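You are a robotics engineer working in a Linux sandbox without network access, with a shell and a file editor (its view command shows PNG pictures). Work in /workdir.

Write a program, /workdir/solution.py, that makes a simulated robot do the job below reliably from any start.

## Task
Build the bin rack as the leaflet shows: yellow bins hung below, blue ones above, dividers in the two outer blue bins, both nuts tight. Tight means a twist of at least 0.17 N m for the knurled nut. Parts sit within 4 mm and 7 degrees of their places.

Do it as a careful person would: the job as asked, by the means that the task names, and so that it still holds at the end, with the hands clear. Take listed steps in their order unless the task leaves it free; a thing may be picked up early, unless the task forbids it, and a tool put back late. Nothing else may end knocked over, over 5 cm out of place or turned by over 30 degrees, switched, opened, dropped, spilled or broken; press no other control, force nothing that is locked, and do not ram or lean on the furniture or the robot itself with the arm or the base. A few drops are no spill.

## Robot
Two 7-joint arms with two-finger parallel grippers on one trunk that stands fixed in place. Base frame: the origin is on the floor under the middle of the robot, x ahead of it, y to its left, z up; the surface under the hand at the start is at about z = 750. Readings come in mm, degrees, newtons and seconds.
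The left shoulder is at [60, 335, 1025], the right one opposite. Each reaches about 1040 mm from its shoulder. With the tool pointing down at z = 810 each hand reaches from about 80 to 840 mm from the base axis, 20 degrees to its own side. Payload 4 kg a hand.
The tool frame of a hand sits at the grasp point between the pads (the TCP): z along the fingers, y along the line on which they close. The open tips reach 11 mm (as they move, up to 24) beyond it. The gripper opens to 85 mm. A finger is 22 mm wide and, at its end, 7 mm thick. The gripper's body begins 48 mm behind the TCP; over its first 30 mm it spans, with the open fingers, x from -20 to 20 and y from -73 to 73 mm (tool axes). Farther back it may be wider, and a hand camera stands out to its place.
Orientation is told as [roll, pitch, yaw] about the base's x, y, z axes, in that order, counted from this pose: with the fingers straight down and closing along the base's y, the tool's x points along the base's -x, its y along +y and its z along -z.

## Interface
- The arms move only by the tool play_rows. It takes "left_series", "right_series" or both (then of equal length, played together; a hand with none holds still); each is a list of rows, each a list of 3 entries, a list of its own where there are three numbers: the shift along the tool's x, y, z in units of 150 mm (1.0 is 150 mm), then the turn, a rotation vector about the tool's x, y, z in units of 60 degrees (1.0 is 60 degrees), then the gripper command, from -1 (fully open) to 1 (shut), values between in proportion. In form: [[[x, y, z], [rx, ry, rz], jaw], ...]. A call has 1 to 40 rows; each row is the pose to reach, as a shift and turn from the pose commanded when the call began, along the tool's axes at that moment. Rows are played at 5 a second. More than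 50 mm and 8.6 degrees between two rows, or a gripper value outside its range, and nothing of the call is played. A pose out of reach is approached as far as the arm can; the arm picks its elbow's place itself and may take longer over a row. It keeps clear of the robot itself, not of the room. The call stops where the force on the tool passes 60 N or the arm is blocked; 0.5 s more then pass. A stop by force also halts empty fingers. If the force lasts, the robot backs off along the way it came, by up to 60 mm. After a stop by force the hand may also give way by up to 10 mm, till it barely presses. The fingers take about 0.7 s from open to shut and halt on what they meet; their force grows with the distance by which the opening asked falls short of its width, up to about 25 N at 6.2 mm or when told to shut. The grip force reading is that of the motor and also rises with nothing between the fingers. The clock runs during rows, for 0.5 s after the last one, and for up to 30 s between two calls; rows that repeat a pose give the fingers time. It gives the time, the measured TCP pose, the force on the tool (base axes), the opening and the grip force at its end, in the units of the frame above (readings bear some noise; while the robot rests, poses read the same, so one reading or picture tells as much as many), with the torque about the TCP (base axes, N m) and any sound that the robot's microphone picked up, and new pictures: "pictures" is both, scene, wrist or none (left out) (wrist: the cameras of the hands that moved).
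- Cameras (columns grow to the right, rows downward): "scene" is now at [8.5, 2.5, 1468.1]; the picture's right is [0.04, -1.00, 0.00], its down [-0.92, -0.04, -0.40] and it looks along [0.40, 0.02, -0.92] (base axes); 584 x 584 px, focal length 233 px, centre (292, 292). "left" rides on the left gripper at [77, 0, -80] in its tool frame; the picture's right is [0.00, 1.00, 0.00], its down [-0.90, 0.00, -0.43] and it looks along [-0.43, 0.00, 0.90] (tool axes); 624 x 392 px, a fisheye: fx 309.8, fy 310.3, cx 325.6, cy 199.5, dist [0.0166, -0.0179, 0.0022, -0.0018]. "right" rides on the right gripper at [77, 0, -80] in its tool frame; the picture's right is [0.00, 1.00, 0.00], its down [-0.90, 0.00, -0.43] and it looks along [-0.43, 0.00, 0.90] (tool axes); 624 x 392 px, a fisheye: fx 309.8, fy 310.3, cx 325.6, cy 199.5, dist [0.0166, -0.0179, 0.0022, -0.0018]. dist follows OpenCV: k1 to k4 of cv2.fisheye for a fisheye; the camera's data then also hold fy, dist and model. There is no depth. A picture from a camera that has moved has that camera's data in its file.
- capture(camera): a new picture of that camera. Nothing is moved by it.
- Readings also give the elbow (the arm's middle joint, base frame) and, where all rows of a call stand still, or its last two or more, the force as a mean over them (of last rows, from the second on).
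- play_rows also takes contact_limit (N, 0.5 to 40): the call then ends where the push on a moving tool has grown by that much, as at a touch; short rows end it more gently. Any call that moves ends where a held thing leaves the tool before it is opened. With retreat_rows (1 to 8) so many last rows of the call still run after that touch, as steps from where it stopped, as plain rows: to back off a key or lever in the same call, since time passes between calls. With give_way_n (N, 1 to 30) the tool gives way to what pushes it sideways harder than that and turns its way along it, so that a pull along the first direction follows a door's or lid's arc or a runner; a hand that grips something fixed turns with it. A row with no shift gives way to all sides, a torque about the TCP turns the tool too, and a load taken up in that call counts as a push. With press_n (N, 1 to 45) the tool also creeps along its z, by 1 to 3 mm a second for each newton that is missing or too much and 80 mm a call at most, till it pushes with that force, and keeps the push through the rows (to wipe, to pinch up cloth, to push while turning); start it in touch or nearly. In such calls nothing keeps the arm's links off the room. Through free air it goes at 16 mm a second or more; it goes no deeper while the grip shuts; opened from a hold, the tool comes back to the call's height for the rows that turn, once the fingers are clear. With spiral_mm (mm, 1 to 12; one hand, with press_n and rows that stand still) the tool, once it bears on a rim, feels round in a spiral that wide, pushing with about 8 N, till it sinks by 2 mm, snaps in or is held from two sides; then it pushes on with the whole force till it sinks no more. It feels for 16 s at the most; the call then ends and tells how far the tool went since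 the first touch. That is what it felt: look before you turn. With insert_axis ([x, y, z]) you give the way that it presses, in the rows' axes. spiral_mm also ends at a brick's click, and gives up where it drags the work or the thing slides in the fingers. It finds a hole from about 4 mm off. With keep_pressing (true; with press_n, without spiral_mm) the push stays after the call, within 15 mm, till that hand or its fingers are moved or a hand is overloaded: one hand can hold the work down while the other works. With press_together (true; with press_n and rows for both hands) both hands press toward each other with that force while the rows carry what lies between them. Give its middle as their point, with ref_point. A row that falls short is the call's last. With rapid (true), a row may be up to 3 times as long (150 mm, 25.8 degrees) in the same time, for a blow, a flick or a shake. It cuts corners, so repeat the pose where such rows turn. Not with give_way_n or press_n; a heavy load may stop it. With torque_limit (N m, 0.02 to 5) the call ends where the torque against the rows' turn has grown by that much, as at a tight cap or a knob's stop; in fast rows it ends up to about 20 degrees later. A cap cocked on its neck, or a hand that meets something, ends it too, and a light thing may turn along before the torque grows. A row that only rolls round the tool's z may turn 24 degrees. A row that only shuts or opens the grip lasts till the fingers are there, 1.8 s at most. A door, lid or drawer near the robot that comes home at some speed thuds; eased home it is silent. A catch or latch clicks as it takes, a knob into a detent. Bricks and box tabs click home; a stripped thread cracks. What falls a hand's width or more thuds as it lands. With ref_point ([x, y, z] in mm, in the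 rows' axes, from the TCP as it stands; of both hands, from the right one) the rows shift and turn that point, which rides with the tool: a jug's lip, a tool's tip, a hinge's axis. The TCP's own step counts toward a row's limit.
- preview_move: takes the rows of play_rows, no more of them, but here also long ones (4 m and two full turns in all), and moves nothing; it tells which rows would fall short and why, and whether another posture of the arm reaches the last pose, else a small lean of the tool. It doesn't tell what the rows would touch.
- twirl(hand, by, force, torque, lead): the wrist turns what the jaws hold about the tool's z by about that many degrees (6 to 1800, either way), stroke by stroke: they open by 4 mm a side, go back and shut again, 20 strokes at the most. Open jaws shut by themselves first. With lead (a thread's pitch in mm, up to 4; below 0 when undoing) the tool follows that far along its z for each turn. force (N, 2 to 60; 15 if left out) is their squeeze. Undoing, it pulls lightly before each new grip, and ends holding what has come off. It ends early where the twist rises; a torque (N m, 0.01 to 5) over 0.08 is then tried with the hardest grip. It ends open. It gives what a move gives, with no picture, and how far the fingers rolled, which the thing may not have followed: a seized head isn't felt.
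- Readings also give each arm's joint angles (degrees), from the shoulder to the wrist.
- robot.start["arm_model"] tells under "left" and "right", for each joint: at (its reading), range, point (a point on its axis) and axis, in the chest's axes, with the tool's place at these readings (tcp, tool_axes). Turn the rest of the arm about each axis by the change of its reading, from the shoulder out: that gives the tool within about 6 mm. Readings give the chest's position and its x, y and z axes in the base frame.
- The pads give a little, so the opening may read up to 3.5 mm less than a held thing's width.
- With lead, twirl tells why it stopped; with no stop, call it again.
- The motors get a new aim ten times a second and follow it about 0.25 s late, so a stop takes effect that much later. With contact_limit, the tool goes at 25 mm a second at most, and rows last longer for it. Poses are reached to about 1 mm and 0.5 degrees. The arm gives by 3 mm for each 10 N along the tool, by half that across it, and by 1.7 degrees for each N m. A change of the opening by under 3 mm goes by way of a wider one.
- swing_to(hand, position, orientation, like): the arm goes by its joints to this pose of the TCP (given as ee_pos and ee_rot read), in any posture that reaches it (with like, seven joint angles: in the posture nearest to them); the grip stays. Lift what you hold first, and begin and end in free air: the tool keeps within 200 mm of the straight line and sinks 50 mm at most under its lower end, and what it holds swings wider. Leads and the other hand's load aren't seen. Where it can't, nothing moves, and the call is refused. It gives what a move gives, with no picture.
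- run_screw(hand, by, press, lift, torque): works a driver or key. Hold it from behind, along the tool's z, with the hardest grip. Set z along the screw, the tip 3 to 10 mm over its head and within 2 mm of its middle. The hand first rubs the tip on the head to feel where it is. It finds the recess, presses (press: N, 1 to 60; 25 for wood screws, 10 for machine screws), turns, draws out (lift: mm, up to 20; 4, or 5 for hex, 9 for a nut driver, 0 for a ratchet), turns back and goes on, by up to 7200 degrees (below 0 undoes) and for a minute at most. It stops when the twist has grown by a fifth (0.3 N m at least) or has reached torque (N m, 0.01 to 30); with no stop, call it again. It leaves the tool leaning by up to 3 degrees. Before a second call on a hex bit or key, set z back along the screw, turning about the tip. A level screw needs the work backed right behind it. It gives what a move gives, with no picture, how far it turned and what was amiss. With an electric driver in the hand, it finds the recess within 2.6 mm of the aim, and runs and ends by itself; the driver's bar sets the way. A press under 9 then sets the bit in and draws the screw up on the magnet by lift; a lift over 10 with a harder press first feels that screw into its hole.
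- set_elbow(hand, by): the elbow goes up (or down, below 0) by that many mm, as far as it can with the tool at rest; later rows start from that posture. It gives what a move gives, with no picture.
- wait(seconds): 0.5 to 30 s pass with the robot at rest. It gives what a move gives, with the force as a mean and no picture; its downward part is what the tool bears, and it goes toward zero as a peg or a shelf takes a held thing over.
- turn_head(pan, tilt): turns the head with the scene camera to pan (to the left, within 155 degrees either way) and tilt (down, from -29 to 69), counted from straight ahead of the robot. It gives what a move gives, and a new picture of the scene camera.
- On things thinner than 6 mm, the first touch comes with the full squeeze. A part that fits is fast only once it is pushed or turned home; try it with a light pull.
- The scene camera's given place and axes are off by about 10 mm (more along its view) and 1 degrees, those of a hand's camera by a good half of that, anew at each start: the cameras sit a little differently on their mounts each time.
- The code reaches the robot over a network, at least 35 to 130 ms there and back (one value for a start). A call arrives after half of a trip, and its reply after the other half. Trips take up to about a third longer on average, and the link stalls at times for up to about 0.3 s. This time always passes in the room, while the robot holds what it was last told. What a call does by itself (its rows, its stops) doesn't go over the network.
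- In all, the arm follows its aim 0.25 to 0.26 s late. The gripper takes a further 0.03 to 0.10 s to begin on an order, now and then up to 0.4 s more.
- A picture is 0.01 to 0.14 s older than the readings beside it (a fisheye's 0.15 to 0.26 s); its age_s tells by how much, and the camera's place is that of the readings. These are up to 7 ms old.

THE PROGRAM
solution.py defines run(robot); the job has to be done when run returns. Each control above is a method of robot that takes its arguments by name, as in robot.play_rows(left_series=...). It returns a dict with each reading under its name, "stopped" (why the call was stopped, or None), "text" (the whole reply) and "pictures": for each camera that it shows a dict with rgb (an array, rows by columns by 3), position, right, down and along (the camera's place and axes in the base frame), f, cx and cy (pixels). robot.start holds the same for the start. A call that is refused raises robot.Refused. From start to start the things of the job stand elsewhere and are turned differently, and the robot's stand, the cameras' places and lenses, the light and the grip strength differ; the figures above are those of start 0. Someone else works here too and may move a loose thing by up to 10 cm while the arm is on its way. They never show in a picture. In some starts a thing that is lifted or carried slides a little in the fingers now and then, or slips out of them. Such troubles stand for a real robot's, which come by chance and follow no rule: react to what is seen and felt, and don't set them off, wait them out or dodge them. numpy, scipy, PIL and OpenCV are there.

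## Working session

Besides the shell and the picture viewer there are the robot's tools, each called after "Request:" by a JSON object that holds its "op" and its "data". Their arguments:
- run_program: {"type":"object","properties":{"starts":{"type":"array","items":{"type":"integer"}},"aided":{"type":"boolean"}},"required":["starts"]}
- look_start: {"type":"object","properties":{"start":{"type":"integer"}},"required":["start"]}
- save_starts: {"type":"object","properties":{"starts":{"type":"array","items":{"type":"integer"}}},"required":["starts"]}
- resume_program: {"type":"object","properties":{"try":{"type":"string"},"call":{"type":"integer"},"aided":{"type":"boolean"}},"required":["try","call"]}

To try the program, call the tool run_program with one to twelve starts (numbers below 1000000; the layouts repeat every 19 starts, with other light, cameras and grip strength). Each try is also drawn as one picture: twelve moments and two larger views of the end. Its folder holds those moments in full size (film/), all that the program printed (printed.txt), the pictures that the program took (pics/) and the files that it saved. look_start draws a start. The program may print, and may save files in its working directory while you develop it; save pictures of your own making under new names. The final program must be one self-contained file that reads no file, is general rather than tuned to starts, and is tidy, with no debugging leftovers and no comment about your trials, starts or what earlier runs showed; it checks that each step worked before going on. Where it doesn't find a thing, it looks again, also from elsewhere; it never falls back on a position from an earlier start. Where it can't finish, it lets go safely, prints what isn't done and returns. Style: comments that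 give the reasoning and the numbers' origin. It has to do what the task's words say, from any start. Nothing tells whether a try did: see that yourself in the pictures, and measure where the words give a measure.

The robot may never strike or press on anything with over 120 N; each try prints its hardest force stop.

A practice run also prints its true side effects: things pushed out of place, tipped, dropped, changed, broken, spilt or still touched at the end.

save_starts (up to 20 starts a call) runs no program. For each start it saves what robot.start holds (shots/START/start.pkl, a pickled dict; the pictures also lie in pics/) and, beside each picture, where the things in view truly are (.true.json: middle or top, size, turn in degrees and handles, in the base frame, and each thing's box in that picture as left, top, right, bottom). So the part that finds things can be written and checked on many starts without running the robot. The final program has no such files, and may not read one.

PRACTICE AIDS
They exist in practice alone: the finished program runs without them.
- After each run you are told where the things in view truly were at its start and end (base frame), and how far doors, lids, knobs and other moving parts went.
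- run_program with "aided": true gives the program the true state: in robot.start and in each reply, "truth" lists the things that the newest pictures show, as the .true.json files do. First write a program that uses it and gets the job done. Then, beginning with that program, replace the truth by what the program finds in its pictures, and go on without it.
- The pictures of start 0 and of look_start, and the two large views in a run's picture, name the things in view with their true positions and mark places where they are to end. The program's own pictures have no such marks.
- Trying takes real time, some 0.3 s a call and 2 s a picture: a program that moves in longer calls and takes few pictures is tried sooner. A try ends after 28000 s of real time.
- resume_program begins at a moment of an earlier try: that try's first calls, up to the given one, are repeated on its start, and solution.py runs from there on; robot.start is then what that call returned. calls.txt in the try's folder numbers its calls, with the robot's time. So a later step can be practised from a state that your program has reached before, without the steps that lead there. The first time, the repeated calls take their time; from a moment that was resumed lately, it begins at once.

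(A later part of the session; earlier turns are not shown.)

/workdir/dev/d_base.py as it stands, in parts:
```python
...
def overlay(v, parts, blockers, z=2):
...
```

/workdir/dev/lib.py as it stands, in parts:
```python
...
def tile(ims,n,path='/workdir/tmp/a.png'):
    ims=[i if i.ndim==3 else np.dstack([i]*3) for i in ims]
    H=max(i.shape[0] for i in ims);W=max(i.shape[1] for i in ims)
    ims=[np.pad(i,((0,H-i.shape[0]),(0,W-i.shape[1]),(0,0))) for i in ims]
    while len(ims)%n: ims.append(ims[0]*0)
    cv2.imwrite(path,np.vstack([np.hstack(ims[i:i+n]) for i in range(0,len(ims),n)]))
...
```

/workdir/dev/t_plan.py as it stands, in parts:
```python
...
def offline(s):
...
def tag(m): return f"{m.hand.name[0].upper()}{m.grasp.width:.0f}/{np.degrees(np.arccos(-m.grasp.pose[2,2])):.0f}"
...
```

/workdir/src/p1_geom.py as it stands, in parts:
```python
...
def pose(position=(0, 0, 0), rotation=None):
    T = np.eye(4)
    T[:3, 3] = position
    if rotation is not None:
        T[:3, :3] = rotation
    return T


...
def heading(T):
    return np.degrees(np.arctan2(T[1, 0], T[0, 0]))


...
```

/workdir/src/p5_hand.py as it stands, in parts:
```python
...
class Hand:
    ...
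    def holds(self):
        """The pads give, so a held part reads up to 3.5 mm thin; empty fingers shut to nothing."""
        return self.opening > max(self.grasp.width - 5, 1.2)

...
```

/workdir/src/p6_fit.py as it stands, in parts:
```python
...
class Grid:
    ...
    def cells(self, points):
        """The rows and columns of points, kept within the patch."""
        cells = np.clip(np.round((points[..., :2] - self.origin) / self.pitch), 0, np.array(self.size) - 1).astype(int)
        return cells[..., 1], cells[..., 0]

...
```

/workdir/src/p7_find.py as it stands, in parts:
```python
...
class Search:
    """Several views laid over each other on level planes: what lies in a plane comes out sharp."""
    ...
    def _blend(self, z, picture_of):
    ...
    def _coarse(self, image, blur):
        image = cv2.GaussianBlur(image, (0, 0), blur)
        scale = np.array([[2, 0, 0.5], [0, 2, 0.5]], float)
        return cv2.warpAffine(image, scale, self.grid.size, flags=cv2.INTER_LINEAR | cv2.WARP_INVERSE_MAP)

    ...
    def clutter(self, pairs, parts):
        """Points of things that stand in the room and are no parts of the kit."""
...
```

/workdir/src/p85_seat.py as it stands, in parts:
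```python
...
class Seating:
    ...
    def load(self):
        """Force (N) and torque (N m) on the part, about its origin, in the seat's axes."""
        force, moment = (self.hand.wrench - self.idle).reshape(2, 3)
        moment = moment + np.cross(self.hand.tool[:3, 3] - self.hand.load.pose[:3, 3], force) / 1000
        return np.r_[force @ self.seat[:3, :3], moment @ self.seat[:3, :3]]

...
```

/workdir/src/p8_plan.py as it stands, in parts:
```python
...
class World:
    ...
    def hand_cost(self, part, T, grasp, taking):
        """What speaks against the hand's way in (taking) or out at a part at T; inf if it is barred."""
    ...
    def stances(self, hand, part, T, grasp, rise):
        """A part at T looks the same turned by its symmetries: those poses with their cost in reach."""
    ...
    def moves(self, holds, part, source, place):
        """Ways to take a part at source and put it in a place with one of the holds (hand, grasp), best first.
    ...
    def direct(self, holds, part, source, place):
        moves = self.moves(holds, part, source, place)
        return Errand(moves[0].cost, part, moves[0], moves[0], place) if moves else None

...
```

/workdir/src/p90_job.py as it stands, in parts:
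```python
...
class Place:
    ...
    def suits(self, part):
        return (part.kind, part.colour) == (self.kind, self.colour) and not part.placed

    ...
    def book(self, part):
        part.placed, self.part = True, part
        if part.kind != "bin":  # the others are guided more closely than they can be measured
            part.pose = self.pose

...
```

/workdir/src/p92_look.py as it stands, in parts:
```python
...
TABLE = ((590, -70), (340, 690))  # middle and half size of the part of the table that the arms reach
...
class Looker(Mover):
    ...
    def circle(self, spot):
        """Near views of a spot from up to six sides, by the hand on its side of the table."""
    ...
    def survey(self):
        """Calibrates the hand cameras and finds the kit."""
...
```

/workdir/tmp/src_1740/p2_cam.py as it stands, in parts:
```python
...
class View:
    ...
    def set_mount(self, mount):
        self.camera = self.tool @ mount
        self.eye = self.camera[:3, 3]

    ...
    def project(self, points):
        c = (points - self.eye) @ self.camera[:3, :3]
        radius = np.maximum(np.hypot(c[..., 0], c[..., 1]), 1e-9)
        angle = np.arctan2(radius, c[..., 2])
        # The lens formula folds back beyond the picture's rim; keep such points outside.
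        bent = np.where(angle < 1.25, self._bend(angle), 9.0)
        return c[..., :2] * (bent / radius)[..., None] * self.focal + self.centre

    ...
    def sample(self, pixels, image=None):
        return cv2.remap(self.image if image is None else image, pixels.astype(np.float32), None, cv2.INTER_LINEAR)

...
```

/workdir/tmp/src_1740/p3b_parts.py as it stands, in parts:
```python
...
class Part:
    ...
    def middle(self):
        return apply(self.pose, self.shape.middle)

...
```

```bash
cd /workdir; cat src/p94_work.py src/p96_nut.py src/p98_job.py
```

```text
# ----------------------------------------------------------------------------
# Handling the parts
# ----------------------------------------------------------------------------
class Worker(Looker):
    """Takes parts, brings them to the rack and seats them."""

    def sight(self, hand, part, views):
        """Refits a part that a hand is coming to take, from the table or from the other hand."""
        giver = self.rig.other(hand)
        if giver.load is part:
            if len(views) == 1:
                self.measure_grip(giver, views[0])
            self.refit(part, views, spread=(2.5, 2.5, 2.5, 1.5, 1.5, 1.5))
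        elif len(views) == 1:
            self.relocate(part, views)
        else:
            self.refit(part, views, spread=(2, 2, 1, 0.5, 0.5, 1.5))
        # The newest view is judged alone: the part may have been moved since the one before.
        if fit(part, views[-1:], self.world.parts, np.zeros(6), (1.0,)) < LEAST_SCORE[part.kind]:
            raise Setback(f"the {part} is not where it was", part)

    def grip(self, hand, part, grasp, symmetry):
        """Closes in on a part with two looks and shuts the fingers on it."""
        self.world.failed.append((hand, grasp))
        hand.order, hand.grasp, hand.tries = grasp.wide, grasp, 0
        held, views = symmetry @ grasp.pose, []
        self.travel(hand, backed(part.pose @ held, STANDOFF), picture=True)
        views.append(hand.view())
        self.sight(hand, part, views)
        if hand.play(line(hand.aim, backed(part.pose @ held, 32), 8), rest=2, picture=True, contact_limit=6):
            raise Setback(f"the fingers met something above the {part}", part)
        views.append(hand.view())
        self.sight(hand, part, views)
        goal = part.pose @ held
        stop = hand.play([backed(goal, 32), *line(backed(goal, 32), goal, 3)], rest=1, contact_limit=5)
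        self.note("down", stop, hand)
        tips = apply(goal, gripper_shape(round(grasp.width)).corners)[:, 2].min()
        if tips < min(apply(part.pose, part.shape.corners)[:, 2].min(), GROUNDS[1]) + 1.5:
            # Nearer to the table than a picture can tell: touch it, then allow for the tips' swing.
            swing = tip_depth(grasp.width) - tip_depth(grasp.wide)
            if not stop:
                hand.play(line(hand.aim, shifted(goal, -(swing + 4) * UP), 0.7), contact_limit=2.5)
            hand.play([shifted(hand.tool, swing * UP)], rest=1)
        elif stop:
            raise Setback(f"the fingers met something at the {part}", part)
        hand.set_opening(0, rest=1)
        self.note("shut", hand.opening, grasp.width, hand)
        if not hand.holds or hand.opening > grasp.width + 2.5:
            raise Setback(f"the grip on the {part} reads {hand.opening} mm", part)
        # The pads have centred the part and turned it flat to them.
        slip = inverse(hand.tool) @ part.pose @ held
        hand.grip = pose(slip[:3, 3] * [1, 0, 1], turn(y=turn_vector(slip)[1])) @ inverse(grasp.pose)
        hand.load, part.pose = part, hand.tool @ hand.grip

    def take(self, part, move):
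        hand = move.hand
        self.park(self.rig.other(hand))
        if hand.astray:
            self.park(hand)
        self.grip(hand, part, move.grasp, inverse(part.pose) @ move.at)
        stop = self.lift(hand, picture=True)
        if stop:
            raise Setback(stop)
        if part.kind not in FLAT:
            self.measure_grip(hand, hand.view())

    def release(self, hand):
        """Opens a little and draws back; gives the view from there."""
        part, hand.load = hand.load, None
        hand.set_opening(hand.grasp.loose, rest=1)
        stop = self.draw_back(hand)
        if stop:
            raise Setback(stop, part)
        return hand.view()

    def hand_over(self, errand):
        giver, taker = errand.take.hand, errand.put.hand
        self.note("HANDOVER", giver.name, errand.meetings[0][:3, 3], errand.meetings[0][:3, 2])
        self.park(taker)
        self.follow(giver, next(filter(None, (self.path_to(giver, T) for T in errand.meetings)), None))
        self.grip(taker, errand.part, errand.put.grasp, errand.symmetry)
        self.release(giver)
        self.park(giver)

    def bring(self, hand, place, to):
        """Carries the part to just over its place; gives the hand that then watches it, if any."""
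        hand.grip = hand.grip @ inverse(inverse(place.pose) @ to)
        hand.load.pose = hand.tool @ hand.grip

        def tool_at(height):
            return place.pose @ pose(height * UP) @ inverse(hand.grip)

        self.travel(hand, place.pose @ pose(place.lead) @ inverse(hand.grip), picture=True)
        view = hand.view()
        if place.kind not in FLAT:
            self.measure_grip(hand, view)
        if not place.carrier:
            return None
        if self.check_rack([view], (2, 2, 0.7, 0, 0, 0.4)) < RACK_SCORE - 0.05 and not self.rack_sure:
            raise Setback("the rack is not where it was", self.rack[0])
        if place.kind == "divider":
            self.refit(place.carrier.part, [view], spread=(1, 1, 0.7, 1, 1, 0.5))
        hand.raise_elbow()
        if place.kind not in FLAT:
            return None
        return self.post_watcher(hand, [hand.aim, tool_at(place.rise / 2), tool_at(0), backed(tool_at(0), STANDOFF)])

    def seat(self, hand, place, watcher):
        part = hand.load
        seating = Seating(hand, place.pose, lambda: self.observe(hand, watcher), self.note)
        if watcher:
            seating.observe()
        seating.move(place.entry + 8, 4)
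        seating.observe()
        seating.weigh()
        seating.move(place.entry + 2, 2)
        seating.feel(max(place.entry - (21 if place.kind != "divider" else 10), 3.5))
        seating.slide(3.5)
        seating.land()
        views = [self.release(hand)] + ([self.side_view(watcher)] if watcher else [])
        if not self.sits(place, part, views):
            raise Setback(f"the {part} does not sit in its place", part)

    def stand(self, hand, place):
        """Down onto the table, or a board on it, by touch."""
        part, seating = hand.load, Seating(hand, place.pose, None, self.note)
        seating.weigh()
        seating.move(-4, 2, contact_limit=3)
        seating.land()
        self.refit(part, [self.release(hand)], spread=(2, 2, 2, 2, 2, 2))

    def deliver(self, errand):
        """Does the rest of an errand whose part is in the hand."""
        if errand.meetings:
            self.hand_over(errand)
        hand, place = errand.put.hand, errand.place
        watcher = self.bring(hand, place, errand.put.to)
        self.note("BROUGHT", hand, place, watcher)
        if place.carrier:
            self.seat(hand, place, watcher)
        else:
            self.stand(hand, place)


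# ----------------------------------------------------------------------------
# Tightening the nuts
# ----------------------------------------------------------------------------
PITCH = 1.25  # the studs are M8
TIGHT = 0.26  # N m: the task's 0.17 and three times the scatter of a torque reading
TWIRL_OPENING = 38  # twirl opens the fingers about this far between strokes


class Tightener(Worker):
    """Runs a nut down its stud with twirl, whose grip is harder than that of rows."""

    def twirl_stance(self, nut):
        """A hand and its pose from the nut, as upright as the reach allows and free to roll all round."""
        gripper, spot = gripper_shape(TWIRL_OPENING), nut.pose[:3, 3]
        hands = sorted(self.rig.hands, key=lambda hand: -SIDE[hand.name] * spot[1])
        for angle, hand in itertools.product(range(0, 25, 2), hands):
            outward = np.degrees(np.arctan2(*(spot - shoulder(hand.name))[1::-1]))
            # The tips reach past the knurled rim, less far where a lean brings one near the sign.
            hold = pose(spot + 15 * UP, tool_axes(outward, -angle)) @ pose((9 - angle / 4 - tip_depth(24)) * Z)
            tools = np.array([hold @ pose(rotation=turn(z=roll)) for roll in range(0, 360, 15)])
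            margins = np.minimum(*(reach_margin(hand.name, shifted(tools, h * UP)) for h in (-THREAD, 35)))
            choice = tools[(margins > 9) & (np.abs(joint_angles(hand.name, tools)[0][:, 6]) < 100)]
            if len(choice) and min(self.world.room(gripper, shifted(T, NUT_HEIGHT * UP), [nut]) for T in tools) > 3:
                # The more the camera looks from the side, the better it tells the nut's height.
                return hand, shifted(min(choice, key=lambda T: round(T[2, 0], 2)), -spot)
        raise Setback("no hand can turn the nut")

    def measure_nut(self, nut, view):
        before = nut.pose
        score = fit(nut, [view], self.world.parts, (2, 2, 0.7, 0, 0, 0))
        self.note("NUT", nut, before, [view], score)
        if score < LEAST_SCORE["nut"]:
            raise Setback("the nut does not show on its stud", nut)

    def tighten(self, place):
        nut = place.part
        hand, hold = self.twirl_stance(nut)
        self.note("STANCE", hand.name, hold[:3, 2], hold[:3, 0])
        self.park(self.rig.other(hand))
        hand.order = TWIRL_OPENING
        self.travel(hand, shifted(hold, nut.pose[:3, 3] + 35 * UP), picture=True)
        self.measure_nut(nut, hand.view())
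        # Leaning pads creep up the nut, so they are set anew after two strokes.
        share, tight = 900 if hold[2, 2] < -0.998 else 300, False
        for _ in range(20):
            if hand.play(line(hand.aim, shifted(hold, nut.pose[:3, 3]), 4), rest=1, contact_limit=6):
                raise Setback("the fingers met something at the nut", nut)
            reply = self.rig.call("twirl", hand=hand.name, by=share, force=15, torque=TIGHT, lead=PITCH)
            hand.lose_aim()
            if hand.opening < 30:
                hand.set_opening(TWIRL_OPENING)
            self.follow(hand, hand.way(hand.aim, shifted(hold, nut.pose[:3, 3] + 3 * UP)), picture=True)
            nut.pose = shifted(nut.pose, -PITCH * reply["fingers rolled"] / 360 * UP)
            self.measure_nut(nut, hand.view())
            # Tight is a nut that a freshly set hand cannot turn on with that twist.
            tight = "torque asked for" in reply["text"] and abs(reply["fingers rolled"]) < 45
            if tight:
                break
        self.follow(hand, hand.way(hand.aim, shifted(hand.aim, 35 * UP), 15))
        left = (inverse(place.pose) @ nut.pose)[2, 3] + THREAD
        self.note("NUT END", tight, left)
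        if not tight or left > 4:
            raise Setback(f"the nut stands {left:.0f} mm over its seat" if tight else "the nut does not tighten", nut)
        place.offset, place.tight = shifted(place.offset, -THREAD * UP), True
        place.book(nut)


# ----------------------------------------------------------------------------
# The job
# ----------------------------------------------------------------------------
PATIENCE = 9  # setbacks in a row after which the job is given up


class Job(Tightener):
    """Decides what to do next; after a setback it backs off, looks again and plans anew."""

    def __init__(self, robot):
        super().__init__(robot)
        self.setback, self.setbacks = None, 0  # the last one, till it is dealt with, and how many in a row

    def holds(self, part):
        return list(itertools.product(self.rig.hands, GRASPS[part.kind]))

    def stations(self, part):
        """Places where a part can stand for a while: a divider in a free blue bin, the others on the table."""
        if part.kind == "divider":
            places = [slot(place) for place in self.steps[4][1:3]]
            return [p for p in places if not any(overlap(Part("divider", p.pose), other) for other in self.world.parts)]
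        return (Place(part.kind, part.colour, None, T, 9) for T in itertools.islice(self.world.bare_spots(part), 30))

    def to_station(self, holds, part, source, goal):
        """An errand to a station, if need be by way of the other hand, from which one hand gets to the goal."""
        stations = (s for s in self.stations(part) if not goal or self.world.direct(self.holds(part), part, s.pose, goal))
        tried = []
        for station in stations:
            errand = self.world.direct(holds, part, source, station)
            if errand:
                return errand
            tried.append(station)
        takes = self.world.moves(holds, part, source, None)
        return next(filter(None, (self.world.relay(takes, part, station) for station in tried[:3])), None)

    def roundabout(self, holds, part, source, place):
        """An errand for a part that no single hold brings to its place."""
        takes = self.world.moves(holds, part, source, None)
        # Big parts pass easily from hand to hand; small ones are better stood down on the way.
        ways = [lambda: self.world.relay(takes, part, place), lambda: self.to_station(holds, part, source, place)]
        if not takes:
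            return None
        if part.kind not in LONG and lean(part.pose) < 20:
            ways.reverse()
        return ways[0]() or ways[1]()

    def choose(self):
        """The next errand: the cheapest one of the cheapest way to share the parts among the places."""
        places = self.open_places()
        parts = [part for part in self.world.parts if places[0].suits(part)]
        if not parts:
            raise Setback(f"no {places[0]} is in sight")
        errands = [[self.world.direct(self.holds(p), p, p.pose, place) for p in parts] for place in places]
        costs = np.array([[errand.cost if errand else 30.0 for errand in row] for row in errands])
        pairs = sorted(zip(*linear_sum_assignment(costs)), key=lambda pair: costs[pair])
        for i, j in pairs:
            errand = errands[i][j] or self.roundabout(self.holds(parts[j]), parts[j], parts[j].pose, places[i])
            if errand:
                return errand
        raise Setback(f"no hand can bring the {places[0]} to its place")

    def go_on_with(self, hand):
        """An errand for the part in a hand, as it now sits there: to its place once more, or else aside."""
        part, grasp = hand.load, copy.copy(hand.grasp)
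        grasp.pose = inverse(hand.grip)
        holds, errands = [(hand, grasp)], []
        hand.tries += 1
        if hand.tries < 3 and self.setback.part is not self.rack[0]:
            errands = [self.world.direct(holds, part, None, place) for place in self.open_places()]
            if not any(errands):
                errands = [self.roundabout(holds, part, None, self.open_places()[0])]
        return min(filter(None, errands), key=lambda errand: errand.cost, default=None) or self.to_station(
            holds, part, None, None)

    def carry_out(self, errand):
        self.note("PLAN", errand)
        if not errand.take.hand.load:
            self.take(errand.part, errand.take)
        self.deliver(errand)
        if errand.place in self.open_places():
            errand.place.book(errand.part)
            self.progress()

    def progress(self):
        self.setbacks, self.rack_sure = 0, False
        self.world.failed.clear()

    def let_go(self, hand):
        """The last resort: lowers the load where it is till something bears it."""
        part = hand.load
        height = apply(part.pose, part.shape.corners)[:, 2].min() - TABLE_Z
        hand.play(line(hand.aim, shifted(hand.aim, -(height + 5) * UP), 4), contact_limit=4)
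        self.release(hand)

    def back_off(self):
        """Takes the hands out of whatever they were doing."""
        for hand in self.rig.hands:
            if not hand.load and self.world.room(hand.body.shape, hand.tool) < 15:
                hand.set_opening(max(hand.order, hand.grasp.wide if hand.grasp else 0))
                self.draw_back(hand)
        for hand in self.rig.hands:
            if hand.load and self.world.room(hand.load.shape, hand.load.pose, [hand.load]) < 8:
                self.lift(hand)

    def recover(self):
        self.back_off()
        part = self.setback.part
        for hand in self.rig.hands:
            if hand.load:
                errand = self.go_on_with(hand)
                if errand:
                    self.carry_out(errand)
                    if errand.part.placed:
                        return
                else:
                    part = hand.load
                    self.let_go(hand)
                if part is not self.rack[0] and errand:
                    part = self.rack[0]
        if part and not part.placed and part in self.world.parts:
            self.world.parts.remove(part)
        self.look_again((part or self.rack[0]).middle, not part)

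    def work(self):
        """Does the next thing."""
        loose = [place for step in self.steps[-1:] for place in step if place.part and not place.tight]
        if not self.steps:
            self.survey()
        elif self.setback:
            self.recover()
        elif loose:
            self.tighten(loose[0])
            self.progress()
        else:
            self.carry_out(self.choose())
        self.setback = None

    def undone(self):
        if not self.steps:
            return ["the whole rack"]
        places = [place for step in self.steps for place in step]
        return ([f"placing a {place}" for place in places if not place.part]
                + ["tightening a nut" for place in self.steps[-1] if not place.tight])

    def build(self):
        while self.undone() and self.setbacks < PATIENCE:
            self.note("STEP")
            try:
                self.work()
            except Setback as setback:
                print(f"Setback: {setback}.")
                self.setback, self.setbacks = setback, self.setbacks + 1
                self.note("SETBACK", setback)

    def finish(self):
        """Lets go, looks the rack over and parks the hands; gives what is not done."""
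        faults = []
        try:
            self.back_off()
            for hand in self.rig.hands:
                if hand.load:
                    self.let_go(hand)
            if not self.undone():
                middle = self.rack[0].middle
                search = Search(self.circle(middle), middle[:2], (230, 230))
                if search.views and self.find_rack(search):
                    faults = [f"a {place} is off its place" for step in self.steps for place in step
                              if self.faulty(place, search)]
            for hand in self.rig.hands:
                self.park(hand)
        except Setback as setback:
            print(f"Setback: {setback}.")
        return self.undone() + faults


def run(robot):
    job = Job(robot)
    job.build()
    undone = job.finish()
    print("Not done: " + "; ".join(undone) + "." if undone else "The rack is built and both nuts are tight.")
```

```bash
cd /workdir; cat dev/d_base.py dev/mk.sh dev/brief.sh dev/log.sh dev/m2.py dev/m7.py dev/lib.py dev/show.py dev/crop.py; ls; ls runs 2>/dev/null | tail -5
```

```text
# ---------------- development only ----------------
import re, pickle, base64, time, zlib, copyreg, os
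np.set_printoptions(precision=2, suppress=True, linewidth=200)
LOG = open('dev.txt', 'w')
def vec(A, B):
    D = inverse(A) @ B
    return np.r_[D[:3, 3], turn_vector(D)]
def overlay(v, parts, blockers, z=2):
    im = cv2.resize((255 * (v.rgb[..., ::-1] / 255.) ** 0.7).astype('u1'), None, fx=z, fy=z, interpolation=cv2.INTER_CUBIC)
    for p in parts:
        s = Sight.of_part(v, p, blockers)
        if len(s.points) < 2: continue
        s.equations(p.pose, 0.8)
        for u, w in zip(v.project(apply(p.pose, s.points)), s.support):
            cv2.circle(im, tuple(np.round(((u + .5) * z - .5) * 16).astype(int)), 13, (0, 255, 0) if w > 0.25 else (0, 0, 255), -1, cv2.LINE_AA, 4)
    return im
CALLS = [0]; SHOT = [0]
_call = Rig.call
def call(self, control, **a):
    CALLS[0] += 1
    r = _call(self, control, **a)
    if control not in ('play_rows', 'wait', 'preview_move') or 'short' in r['text'] or (r['stopped'] and 'as was asked' not in r['stopped']) or any(k in a for k in ('press_n', 'torque_limit')):
        print(f'  #{CALLS[0]} {control}', {k: v for k, v in a.items() if 'series' not in k}, '|', ' / '.join(l for l in r['text'].split('\n') if not l.startswith(('left_', 'right_', 'time_s', 'chest', 'head')) and 'joints allow' not in l)[:400], file=LOG, flush=True)
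    return r
Rig.call = call
def note(self, what, *w):
    if what == 'STEP': return snap(self)
    if what == 'BROUGHT': return snap(self, hand=w[0], place=w[1], watcher=w[2])
    if what == 'SETBACK': snap(self, setback=(str(w[0]), w[0].part))
    out = [f'#{CALLS[0]} t{self.rig.reading["time_s"]:.0f}', what]
    if what == 'leg' and max(w[-1]) < 1 and max(abs(w[3])) < 2.5 and not w[2]: out[0] = '~' + out[0]
    if what in ('down', 'lifted', 'open') and not (what != 'open' and w[0]) or not self.steps: out[0] = '~' + out[0]
    if w and isinstance(w[0], Part) and len(w) == 4:
        p, before, views, score = w
        out += [str(p), np.round(p.pose[:3, 3], 1), 'd', vec(before, p.pose), '%.2f' % score, 'seen %.0f' % getattr(p, 'seen', -1)]
        if self.steps:
            SHOT[0] += 1; out.append(f'o{SHOT[0]:03d}')
            ps = [p] if p.kind != 'foot' else [q for q in self.world.parts if q.placed]
            pickle.dump(dict(views=[(v.hand.name, v.tool, v.camera, v.opening, int(v.rgb.sum())) for v in views], bodies=[(h.tool, round(h.opening)) for h in self.rig.hands], grasp=[h.grasp and h.grasp.pose for h in self.rig.hands], part=(p.kind, p.pose, p.colour), before=before,
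                             parts=[(q.kind, q.pose, q.colour, q.placed) for q in self.world.parts if q is not p]), open(f'o{SHOT[0]:03d}.pkl', 'wb'))
            cv2.imwrite(f'o{SHOT[0]:03d}.jpg', overlay(views[-1], ps, self.world.parts), [1, 85])
    else:
        for x in w:
            if isinstance(x, Hand): out += ['e', np.round(vec(x.aim, x.tool), 1), 'F', np.round(x.read('force') @ x.tool[:3, :3], 1), 'M', x.read('moment') @ x.tool[:3, :3], 'w', x.opening]
            elif isinstance(x, str) and 'stopped in row' in x: out.append('STOP' + x[14:18] + ('touch' if 'as was asked' in x else x[30:80]))
            elif isinstance(x, float): out.append('%.2f' % x)
            else: out.append(x)
    print(re.sub(r'\[ ', '[', re.sub(' +', ' ', ' '.join(map(str, out)))), file=LOG, flush=True)
Mover.note = note
class P(pickle.Pickler):
    def reducer_override(self, o):
        if isinstance(o, Shape):
            for k, v in SHAPES.items():
                if v is o: return _shape, (k,)
        return NotImplemented
    def persistent_id(self, o):
        if isinstance(o, type) and o.__name__ in ('Job', 'Rig', 'Hand', 'World', 'Part', 'Place', 'Grasp'): return o.__name__
        if o is _shape: return '_shape'
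def _shape(k): return SHAPES[k]
class U(pickle.Unpickler):
    def persistent_load(self, n): return globals()[n]
def snap(job, **extra):
    import io
    rig = job.rig; keep = rig.robot, rig.reading; rig.robot = rig.reading = None
    b = io.BytesIO(); P(b).dump((job, extra, CALLS[0])); rig.robot, rig.reading = keep
    open(f'state{CALLS[0]:04d}.bin', 'wb').write(zlib.compress(b.getvalue()))
    print(f'SNAP {CALLS[0]}', file=LOG, flush=True)
def thaw(robot, blob=None):
    import io
    job, extra, CALLS[0] = U(io.BytesIO(zlib.decompress(blob or base64.b64decode(STATE)))).load()
    job.rig.robot, job.rig.reading = robot, robot.start
    job.world.failed = []
    for st in job.steps:
        for pl in st: pl.rise = pl.entry + HOVER; pl.lead = np.array([0, -8.0 if pl.kind == 'bin' else 0.0, pl.rise])
    return job, extra
#!/bin/bash
# usage: mk.sh main.py [state.bin] -> src/p*.py + dev base + main (+ embedded state) into solution.py
cd /workdir; cat $(LC_ALL=C ls src/p[0-9]*.py) dev/d_base.py $1 > solution.py
if [ -n "$2" ]; then echo "STATE = '$(base64 -w0 $2)'" >> solution.py; else echo "STATE = None" >> solution.py; fi
python -m py_compile solution.py && wc -l solution.py
#!/bin/bash
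# one line per part for each run matching the prefix
for d in /workdir/runs/${1}*; do echo "== $d $(tail -1 $d/calls.txt)"; grep -E 'PLAN|OFF|SETBACK|DETOUR|NO LOOK|found|stopped|short|NUT|HAND' $d/dev.txt | sed -E 's/^~//; s/ t[0-9]+ / /; s/PLAN //' | cut -c1-${2:-110} | awk '/OFF/{sub(/^#[0-9]+ /,""); printf " => %s\n",$0; o=0; next} {if(o)printf "\n"; printf "%s",$0; o=1} END{if(o)printf "\n"}'; tail -2 $d/printed.txt | cut -c1-200; done
#!/bin/bash
cd /workdir/runs; d=$(ls -d ${1}* | tail -1); grep -v '^~' $d/dev.txt | cut -c1-200 | tr '\n' '|' | sed 's/|SNAP/ SNAP/g' | tr '|' '\n'
def run(robot):
    if STATE: job, x = thaw(robot)
    else: job, x = Job(robot), {}; job.survey()
    fill = Job.fill
    def f(self):
        if self.open_places()[0].kind == 'nut': raise KeyboardInterrupt
        fill(self)
    Job.fill = f
    try:
        if 'hand' in x: job.seat(x['hand'], x['place'], x['watcher'])
        if 'setback' in x: job.recover(Setback(*x['setback']))
        job.build()
    except (KeyboardInterrupt, Setback): pass
LEANS = [14]
def run(robot):
    job, x = thaw(robot)
    job.__class__ = type('Job', (Tightener, Job), {})
    F = pose([639.5, 28.5, 747.8], turn(z=-90.7)); foot = job.world.parts[0]; D = F @ inverse(foot.pose)
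    for p in job.world.parts:
        if p.placed: p.pose = D @ p.pose
    job.rig.right.lose_aim(); job.rig.right.order = 38
    job.rig.right.play(job.rig.right.way(job.rig.right.aim, shifted(job.rig.right.aim, 50 * UP), 15))
    place, part, plans = job.choose()
    place.offset[2, 3] += 9; place.entry -= 9; place.rise -= 9; place.lead[2] -= 9
    job.fill()
    job.tighten(place)
import pickle,sys,time,glob,json
for f in sorted(glob.glob('/workdir/src/p[0-9]*.py')): exec(compile(open(f).read(),f,'exec'))
np.set_printoptions(precision=2,suppress=True,linewidth=170)
NM={'small bin':'bin','bin rail':'rail','header sign':'sign','rack foot':'foot','spacer sleeve':'sleeve','bin divider':'divider'}
def truth(s):
    out=[]
    for o in json.load(open(f'/workdir/shots/{s%19}/pics/000_scene.true.json'))['things']:
        k=NM[o['name']]; T=pose([*o['centre'][:2],o['centre'][2]-o['size'][2]/2],turn(z=o['yaw']))
        if k=='foot': T=T@pose([0,40,0])
        p=Part(k,T); p.tilt=o['tilt']; out.append(p)
    return out
def survey(s):
    S=pickle.load(open(f'/workdir/surv/{s}.pkl','rb'))
    V={h:[View(r['pictures'][h],r[h+'_gripper_width']) for r in S] for h in('left','right')}
    for h in V:
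        for v in V[h]: v.hand=h
    return V
def tile(ims,n,path='/workdir/tmp/a.png'):
    ims=[i if i.ndim==3 else np.dstack([i]*3) for i in ims]
    H=max(i.shape[0] for i in ims);W=max(i.shape[1] for i in ims)
    ims=[np.pad(i,((0,H-i.shape[0]),(0,W-i.shape[1]),(0,0))) for i in ims]
    while len(ims)%n: ims.append(ims[0]*0)
    cv2.imwrite(path,np.vstack([np.hstack(ims[i:i+n]) for i in range(0,len(ims),n)]))
def overlay(v,parts,z=2,pads=True,gamma=0.7,crop=None,blockers=None):
    im=cv2.resize((255*(v.rgb[...,::-1]/255.)**gamma).astype('u1'),None,fx=z,fy=z,interpolation=cv2.INTER_CUBIC)
    for T,s in [(p.pose,Sight.of_part(v,p,blockers or parts)) for p in parts]+([(v.tool,Sight.of_pads(v))] if pads else []):
        if len(s.points)<2: continue
        s.equations(T,0.8)
        for u,w in zip(v.project(apply(T,s.points)),s.support): cv2.circle(im,tuple(np.round(((u+.5)*z-.5)*16).astype(int)),13,(0,255,0) if w>0.25 else (0,0,255),-1,cv2.LINE_AA,4)
    if crop is not None: im=im[max(0,int(crop[1]*z)):int(crop[3]*z),max(0,int(crop[0]*z)):int(crop[2]*z)]
    return im
def md(m): d=inverse(MOUNT)@m; return np.r_[d[:3,3],turn_vector(d)]
import io,zlib,os
def _shape(k): return SHAPES[k]
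class _U(pickle.Unpickler):
    def persistent_load(self, n): return globals()[n]
def state(run, call):
    d=sorted(glob.glob(f'/workdir/runs/{run}*'))[-1] if '/' not in run else run
    return _U(io.BytesIO(zlib.decompress(open(f'{d}/state{call:04d}.bin','rb').read()))).load()[:2]
def pic(path, opening, mount):
    j=json.load(open(path+'.json')); j['rgb']=cv2.imread(path+'.png')[...,::-1]
    return View(j,opening,mount)
_PICS={}
def load_obs(d,n):
    if '/' not in d: d=sorted(glob.glob(f'/workdir/runs/{d}*'))[-1]
    o=pickle.load(open(f'{d}/{n}.pkl','rb'))
    if d not in _PICS:
        fs=sorted(glob.glob(f'{d}/pics/*t.json'),key=lambda f:int(f.split('/')[-1].split('_')[0])); _PICS[d]=[(f[:-5],json.load(open(f))) for f in fs]
    views=[]
    for name,tool,camera,opening,*key in o['views']:
        eye=apply(tool,MOUNT[:3,3])
        c=[f for f,j in _PICS[d] if f.endswith(name) and np.linalg.norm(eye-j['position'])<0.06]
        vs=[pic(f,opening,inverse(tool)@camera) for f in c]
        if key: vs=[v for v in vs if int(v.rgb.sum())==key[0]]
        v=vs[0]; v.hand=name; views.append(v)
    o['views']=views; k,T,c=o['part']; o['part']=Part(k,T,c)
    ps=[]
    for k,T,c,pl in o['parts']: p=Part(k,T,c); p.placed=pl; ps.append(p)
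    o['parts']=ps
    if 'bodies' in o: o['bodies']=[Part('hand',T,shape=gripper_shape(w)) for T,w in o['bodies']]
    return o
import cv2,sys,numpy as np,glob
# show.py dir scale ncols names...
d=sorted(glob.glob(f'/workdir/runs/{sys.argv[1]}*'))[-1]; z=float(sys.argv[2]); n=int(sys.argv[3])
f=[x for a in sys.argv[4:] for x in sorted(glob.glob(f'{d}/{a}*')) if x.endswith(('png','jpg'))]
ims=[]
for x in f:
    im=cv2.imread(x); im=cv2.resize(im,None,fx=z*624/im.shape[1],fy=z*624/im.shape[1],interpolation=cv2.INTER_AREA if z*624<im.shape[1] else cv2.INTER_CUBIC); cv2.putText(im,x.split('/')[-1],(5,15),0,.5,(255,255,0),1); ims.append(im)
H=max(i.shape[0] for i in ims);W=max(i.shape[1] for i in ims)
ims=[np.pad(i,((0,H-i.shape[0]),(0,W-i.shape[1]),(0,0))) for i in ims]
while len(ims)%n: ims.append(ims[0]*0)
cv2.imwrite('/workdir/tmp/a.png',np.vstack([np.hstack(ims[i:i+n]) for i in range(0,len(ims),n)]))
import sys; sys.path.insert(0,'/workdir/dev')
from lib import *
# crop.py run half ncols names : overlays cropped round the part
d=sorted(glob.glob(f'/workdir/runs/{sys.argv[1]}*'))[-1]; half=int(sys.argv[2]); ims=[]
for n in sys.argv[4:]:
    o=load_obs(d,n); v=o['views'][-1]; u=v.project(o['part'].middle[None])[0]
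    z=180/half; im=overlay(v,[o['part']],z=z,pads=False,blockers=o['parts'])
    im=np.pad(im,((180,180),(180,180),(0,0))); x,y=np.clip((u*z).astype(int),0,[im.shape[1]-360,im.shape[0]-360])
    im=im[y:y+360,x:x+360].copy(); cv2.putText(im,n,(5,15),0,.5,(255,255,0),1); ims.append(im)
tile(ims,int(sys.argv[3]))
__pycache__
dev
pics
runs
shots
solution.py
src
start0
surv
tmp
028_start8
029_start8
030_start8
031_start8
032_start8
```

```bash
cd /workdir; cat tmp/p1.txt tmp/p2.txt | cut -c1-200; cat > dev/t_gap.py <<'E'
import sys; sys.path.insert(0,'/workdir/dev')
from t_plan import *
for s,kind in ((3,'sleeve'),(11,'nut'),(10,'sleeve'),(6,'sleeve')):
    job=offline(s); W=job.world
    print('L',s,'foot',W.parts[0].pose[:3,3],heading(W.parts[0].pose))
    for p in W.parts:
        if p.kind==kind: print(' ',p.kind,p.pose[:3,3],p.pose[:3,2])
    for st in job.steps:
        if st[0].kind==kind: break
        for pl in st:
            c=[p for p in W.parts if pl.suits(p)][0]; c.pose=pl.pose; pl.book(c)
    for pl in st:
        print('  place',pl.pose[:3,3])
    for p in W.parts:
        if p.kind==kind:
            t=time.time(); takes=W.moves(job.holds(p),p,p.pose,None); print('  takes',[tag(m)+'=%.1f'%m.cost for m in takes][:12],len(takes),'%.1fs'%(time.time()-t))
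            for pl in st:
                puts=W.moves(job.holds(p),p,None,pl); print('   puts',[tag(m)+'=%.1f'%m.cost for m in puts][:12],len(puts)); e=W.direct(job.holds(p),p,p.pose,pl); print('   direct',e and tag(e.take))
E
OMP_NUM_THREADS=1 python dev/t_gap.py
```

```text
4: raR3/15>L3/15@[520 -90 890][-0.1  0.2 -1. ]=11.5  66s
11: biL3/0=5.9 biL54/0->STATION[ 512 -200  750]=1.0 NONE(no hand can bring the nut to its place)  55s
13:  80s
14:  91s
18: siR8/90>L3/0@[420 -90 950][-0.4  0.6 -0.7]=6.3  69s
3: NONE(no hand can bring the sleeve to its place)  51s
6: slR20/50=6.3  94s
7:  90s
0:  70s
1:  74s
2:  58s
5:  87s
8:  68s
9:  58s
12:  107s
15:  79s
L 3 foot [603.47 -50.12 749.14] -126.90250291315095
  sleeve [ 500.24 -221.07  755.22] [ 0.01 -0.    1.  ]
  sleeve [ 762.97 -116.08  747.37] [-0.02 -0.01  1.  ]
  place [693.54  69.83 805.14]
  place [ 513.4  -170.07  805.14]
  takes ['R20/30=1.1', 'R20/30=1.1', 'R20/0=1.4', 'R20/0=1.4', 'R20/30=1.4', 'R20/30=1.4', 'R20/40=1.5', 'R20/40=1.5', 'R20/30=1.5', 'R20/30=1.5', 'R20/40=1.6', 'R20/40=1.6'] 182 12.2s
   puts ['L20/30=2.3', 'L20/30=2.3', 'L20/30=2.3', 'L20/30=2.3', 'R20/30=2.3', 'R20/30=2.3', 'R20/30=2.3', 'R20/30=2.3', 'L20/30=2.6', 'L20/30=2.6', 'R20/30=2.6', 'R20/30=2.6'] 160
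   direct R20/30
   puts ['L20/30=2.3', 'L20/30=2.3', 'L20/30=2.3', 'L20/30=2.3', 'R20/30=2.5', 'R20/30=2.5', 'R20/30=2.5', 'R20/30=2.5', 'L20/30=2.6', 'L20/30=2.6', 'L20/30=2.6', 'L20/30=2.6'] 160
   direct R20/30
  takes [] 0 2.3s
   puts ['L20/30=2.3', 'L20/30=2.3', 'L20/30=2.3', 'L20/30=2.3', 'R20/30=2.3', 'R20/30=2.3', 'R20/30=2.3', 'R20/30=2.3', 'L20/30=2.6', 'L20/30=2.6', 'R20/30=2.6', 'R20/30=2.6'] 160
   direct None
   puts ['L20/30=2.3', 'L20/30=2.3', 'L20/30=2.3', 'L20/30=2.3', 'R20/30=2.5', 'R20/30=2.5', 'R20/30=2.5', 'R20/30=2.5', 'L20/30=2.6', 'L20/30=2.6', 'L20/30=2.6', 'L20/30=2.6'] 160
   direct None
L 11 foot [622.65 -10.53 750.17] 13.330804749523015
  nut [ 651.45 -222.12  748.83] [-0.  0.  1.]
  nut [ 758.25 -207.51  768.68] [-0.01  0.01 -1.  ]
  place [476.69 -45.11 904.67]
  place [768.61  24.06 904.67]
  takes ['R24/0=0.0', 'R24/0=0.0', 'R24/0=0.5', 'R24/0=0.5', 'R24/0=0.7', 'R24/0=0.7', 'R24/15=0.9', 'R24/15=0.9', 'R24/15=0.9', 'R24/15=0.9', 'R24/0=1.2', 'R24/0=1.2'] 56 1.3s
   puts ['L24/0=0.4', 'L24/0=0.4', 'R24/0=0.4', 'R24/0=0.4', 'L24/0=0.9', 'L24/0=0.9', 'R24/0=0.9', 'R24/0=0.9', 'L24/0=1.1', 'L24/0=1.1', 'R24/0=1.1', 'R24/0=1.1'] 80
   direct R24/0
   puts ['L24/25=1.6', 'R24/25=1.6', 'L24/25=1.6', 'R24/25=1.6', 'L24/25=1.6', 'L24/25=1.6', 'R24/25=1.6', 'R24/25=1.6', 'L24/25=2.1', 'L24/25=2.1', 'R24/25=2.1', 'L24/25=2.1'] 40
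   direct L24/25
  takes [] 0 0.3s
   puts ['L24/0=0.4', 'L24/0=0.4', 'R24/0=0.4', 'R24/0=0.4', 'L24/0=0.9', 'L24/0=0.9', 'R24/0=0.9', 'R24/0=0.9', 'L24/0=1.1', 'L24/0=1.1', 'R24/0=1.1', 'R24/0=1.1'] 80
   direct None
   puts ['L24/25=1.6', 'R24/25=1.6', 'L24/25=1.6', 'R24/25=1.6', 'L24/25=1.6', 'L24/25=1.6', 'R24/25=1.6', 'R24/25=1.6', 'L24/25=2.1', 'L24/25=2.1', 'R24/25=2.1', 'L24/25=2.1'] 40
   direct None
L 10 foot [703.41  28.93 748.46] -93.22410393623957
  sleeve [ 760.39 -113.42  747.53] [-0.01 -0.01  1.  ]
  sleeve [523.76  60.48 745.76] [-0.  0.  1.]
  place [711.85 178.7  804.46]
  place [ 694.98 -120.83  804.46]
  takes [] 0 4.1s
   puts ['L20/30=2.3', 'L20/30=2.3', 'L20/30=2.3', 'L20/30=2.3', 'R20/30=2.5', 'R20/30=2.5', 'L20/30=2.6', 'L20/30=2.6', 'R20/30=2.6', 'L20/30=2.6', 'L20/30=2.6', 'R20/30=2.6'] 160
   direct None
   puts ['L20/30=2.6', 'L20/30=2.6', 'L20/30=2.6', 'L20/30=2.6', 'L20/40=3.0', 'L20/40=3.0', 'L20/40=3.0', 'L20/40=3.0', 'R20/30=3.0', 'R20/30=3.0', 'R20/30=3.0', 'R20/30=3.0'] 160
   direct None
  takes ['L20/0=0.0', 'L20/0=0.0', 'R20/0=0.0', 'R20/0=0.0', 'L20/0=0.5', 'L20/0=0.5', 'R20/0=0.5', 'R20/0=0.5', 'L20/0=0.7', 'L20/0=0.7', 'R20/0=0.7', 'R20/0=0.7'] 184 1.5s
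   puts ['L20/30=2.3', 'L20/30=2.3', 'L20/30=2.3', 'L20/30=2.3', 'R20/30=2.5', 'R20/30=2.5', 'L20/30=2.6', 'L20/30=2.6', 'R20/30=2.6', 'L20/30=2.6', 'L20/30=2.6', 'R20/30=2.6'] 160
   direct L20/30
   puts ['L20/30=2.6', 'L20/30=2.6', 'L20/30=2.6', 'L20/30=2.6', 'L20/40=3.0', 'L20/40=3.0', 'L20/40=3.0', 'L20/40=3.0', 'R20/30=3.0', 'R20/30=3.0', 'R20/30=3.0', 'R20/30=3.0'] 160
   direct L20/30
L 6 foot [ 667.01 -112.82  748.91] -83.15436945513542
  sleeve [506.19 -93.97 746.61] [-0.   -0.01  1.  ]
  sleeve [ 431.8  -420.15  755.6 ] [0.01 0.   1.  ]
  place [649.13  36.11 804.91]
  place [ 684.89 -261.75  804.91]
  takes ['L20/0=0.0', 'L20/0=0.0', 'R20/0=0.0', 'R20/0=0.0', 'L20/0=0.5', 'L20/0=0.5', 'R20/0=0.5', 'R20/0=0.5', 'L20/0=0.7', 'L20/0=0.7', 'R20/0=0.7', 'R20/0=0.7'] 184 3.0s
   puts ['R20/30=2.3', 'R20/30=2.3', 'L20/30=2.3', 'L20/30=2.3', 'L20/30=2.3', 'L20/30=2.3', 'R20/30=2.3', 'R20/30=2.3', 'L20/30=2.6', 'L20/30=2.6', 'R20/30=2.6', 'R20/30=2.6'] 160
   direct L20/30
   puts ['R20/50=6.3', 'R20/50=6.3', 'R20/50=6.3', 'R20/50=6.3', 'R20/50=7.0', 'R20/50=7.0', 'R20/50=7.0', 'R20/50=7.0'] 8
   direct R20/50
  takes ['R20/0=0.3', 'R20/0=0.3', 'R20/0=0.6', 'R20/0=0.6', 'L20/30=0.9', 'L20/30=0.9', 'L20/30=0.9', 'L20/30=0.9', 'R20/30=0.9', 'R20/30=0.9', 'R20/30=0.9', 'R20/30=0.9'] 172 1.5s
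   puts ['R20/30=2.3', 'R20/30=2.3', 'L20/30=2.3', 'L20/30=2.3', 'L20/30=2.3', 'L20/30=2.3', 'R20/30=2.3', 'R20/30=2.3', 'L20/30=2.6', 'L20/30=2.6', 'R20/30=2.6', 'R20/30=2.6'] 160
   direct R20/30
   puts ['R20/50=6.3', 'R20/50=6.3', 'R20/50=6.3', 'R20/50=6.3', 'R20/50=7.0', 'R20/50=7.0', 'R20/50=7.0', 'R20/50=7.0'] 8
   direct R20/50
```

```bash
cd /workdir; cat tmp/p1.txt tmp/p2.txt | grep -E '^(10|16|17)'; cat > dev/t_gap.py <<'E'
import sys; sys.path.insert(0,'/workdir/dev')
from t_plan import *
s=11; job=offline(s); W=job.world
p=[p for p in W.parts if p.kind=='nut'][1]
for q in W.parts: 
    if np.linalg.norm(q.middle-p.middle)<200: print(q,q.pose[:3,3],heading(q.pose))
d=np.linalg.norm((W.clutter-p.middle)[:,:2],axis=1); print(W.clutter[np.argsort(d)[:5]])
for h,g in job.holds(p):
    st=W.stances(h,p,p.pose,g,45)
    if st: print(h.name,g.width,g.cost,len(st),[round(W.hand_cost(p,T,g,True),1) for c,T in st][:8])
V=survey(s); M=pickle.load(open('/workdir/tmp/mounts2.pkl','rb'))
vs=V['right']
for v in vs: v.set_mount(M[(s,'right')])
vs=sorted(vs,key=lambda v:np.linalg.norm(v.eye-p.middle))[:6]
ims=[]
for v in vs:
    u=v.project(p.middle[None])[0]; ims.append(overlay(v,[p],z=5,pads=False,crop=(u[0]-40,u[1]-40,u[0]+40,u[1]+40)))
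tile(ims,3)
E
OMP_NUM_THREADS=1 python dev/t_gap.py
```

```text
10: NONE(no hand can bring the sleeve to its place)  68s
16:  107s
17:  83s
nut [ 651.45 -222.12  748.83] -0.28156203848388545
nut [ 758.25 -207.51  768.68] 0.015674619176881188
rail [ 657.42 -343.78  756.72] 179.8251090504356
[[ 760.75 -207.25  876.  ]
 [ 760.75 -216.25  876.  ]
 [ 760.75 -198.25  876.  ]
 [ 760.75 -222.25  876.  ]
 [ 769.75 -219.25  876.  ]]
right 15.8 3.45 12 [inf, inf, inf, inf, inf, inf, inf, inf]
right 15.8 4.15 12 [inf, inf, inf, inf, inf, inf, inf, inf]
right 15.8 3.45 11 [inf, inf, inf, inf, inf, inf, inf, inf]
right 15.8 4.15 11 [inf, inf, inf, inf, inf, inf, inf, inf]
right 15.8 3.0 22 [inf, inf, inf, inf, inf, inf, inf, inf]
right 15.8 3.7 22 [inf, inf, inf, inf, inf, inf, inf, inf]
right 15.8 3.0 22 [inf, inf, inf, inf, inf, inf, inf, inf]
right 15.8 3.7 22 [inf, inf, inf, inf, inf, inf, inf, inf]
right 15.8 3.45 11 [inf, inf, inf, inf, inf, inf, inf, inf]
right 15.8 4.15 11 [inf, inf, inf, inf, inf, inf, inf, inf]
right 15.8 3.45 12 [inf, inf, inf, inf, inf, inf, inf, inf]
right 15.8 4.15 12 [inf, inf, inf, inf, inf, inf, inf, inf]
```

View /workdir/tmp/a.png

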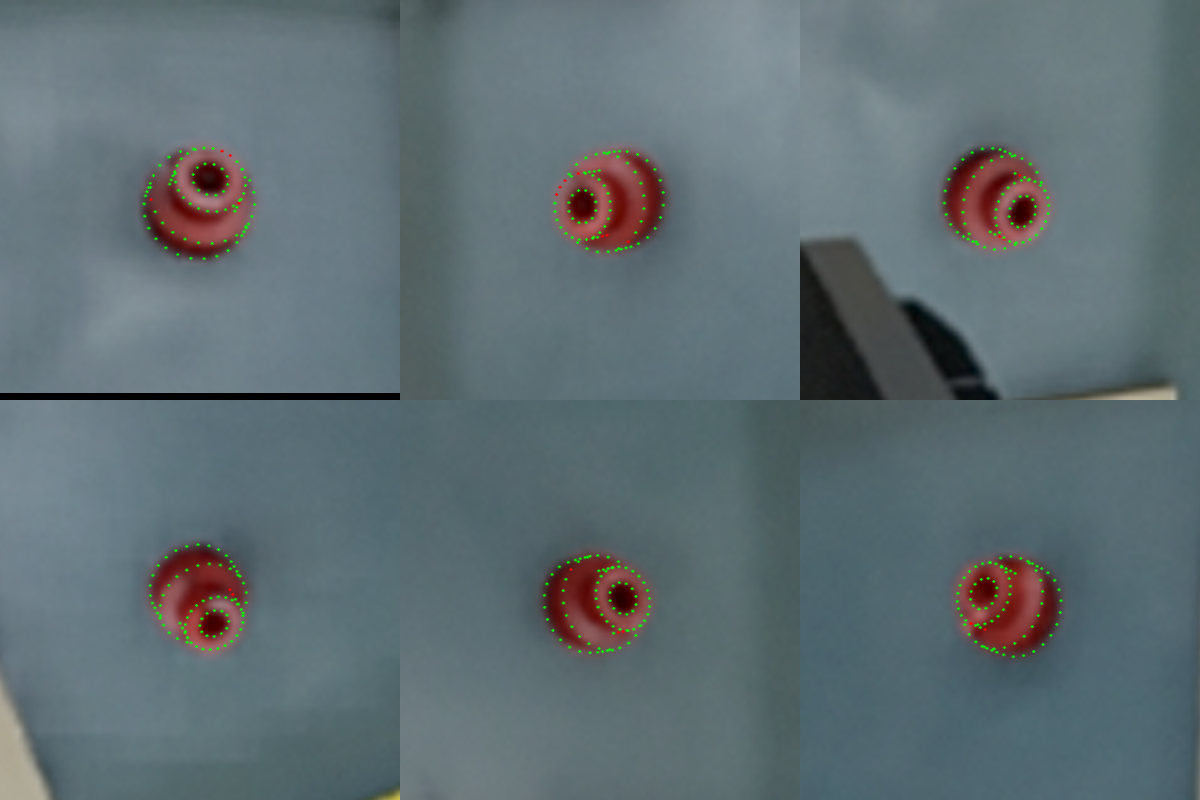

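```bash
cd /workdir; cat > dev/t_clut.py <<'E'
import sys; sys.path.insert(0,'/workdir/dev')
from t_plan import *
ims=[]
for s in map(int,sys.argv[1:]):
    job=offline(s); W=job.world
    V=survey(s); M=pickle.load(open('/workdir/tmp/mounts2.pkl','rb'))
    for h in V:
        for v in V[h]: v.set_mount(M[(s,h)])
    S=Search(V['left']+V['right'],*TABLE)
    im=np.dstack([S._coarse(S._blend(760,lambda v,p:v.sample(p)[...,c]),0.5) for c in (2,1,0)]).clip(0,255).astype('u1')
    im=np.ascontiguousarray(im)
    r,c=S.grid.cells(W.clutter)
    for a,b,z in zip(r,c,W.clutter[:,2]): cv2.circle(im,(int(b),int(a)),1,(0,int(np.clip((z-780)*2,0,255)),255),-1)
    im=np.ascontiguousarray(im.transpose(1,0,2)[::-1,::-1]); cv2.putText(im,str(s),(5,15),0,.5,(255,255,0),1); ims.append(im)
tile(ims,4)
E
OMP_NUM_THREADS=1 python dev/t_clut.py $(seq 0 18)
```

```text
(no output)
```

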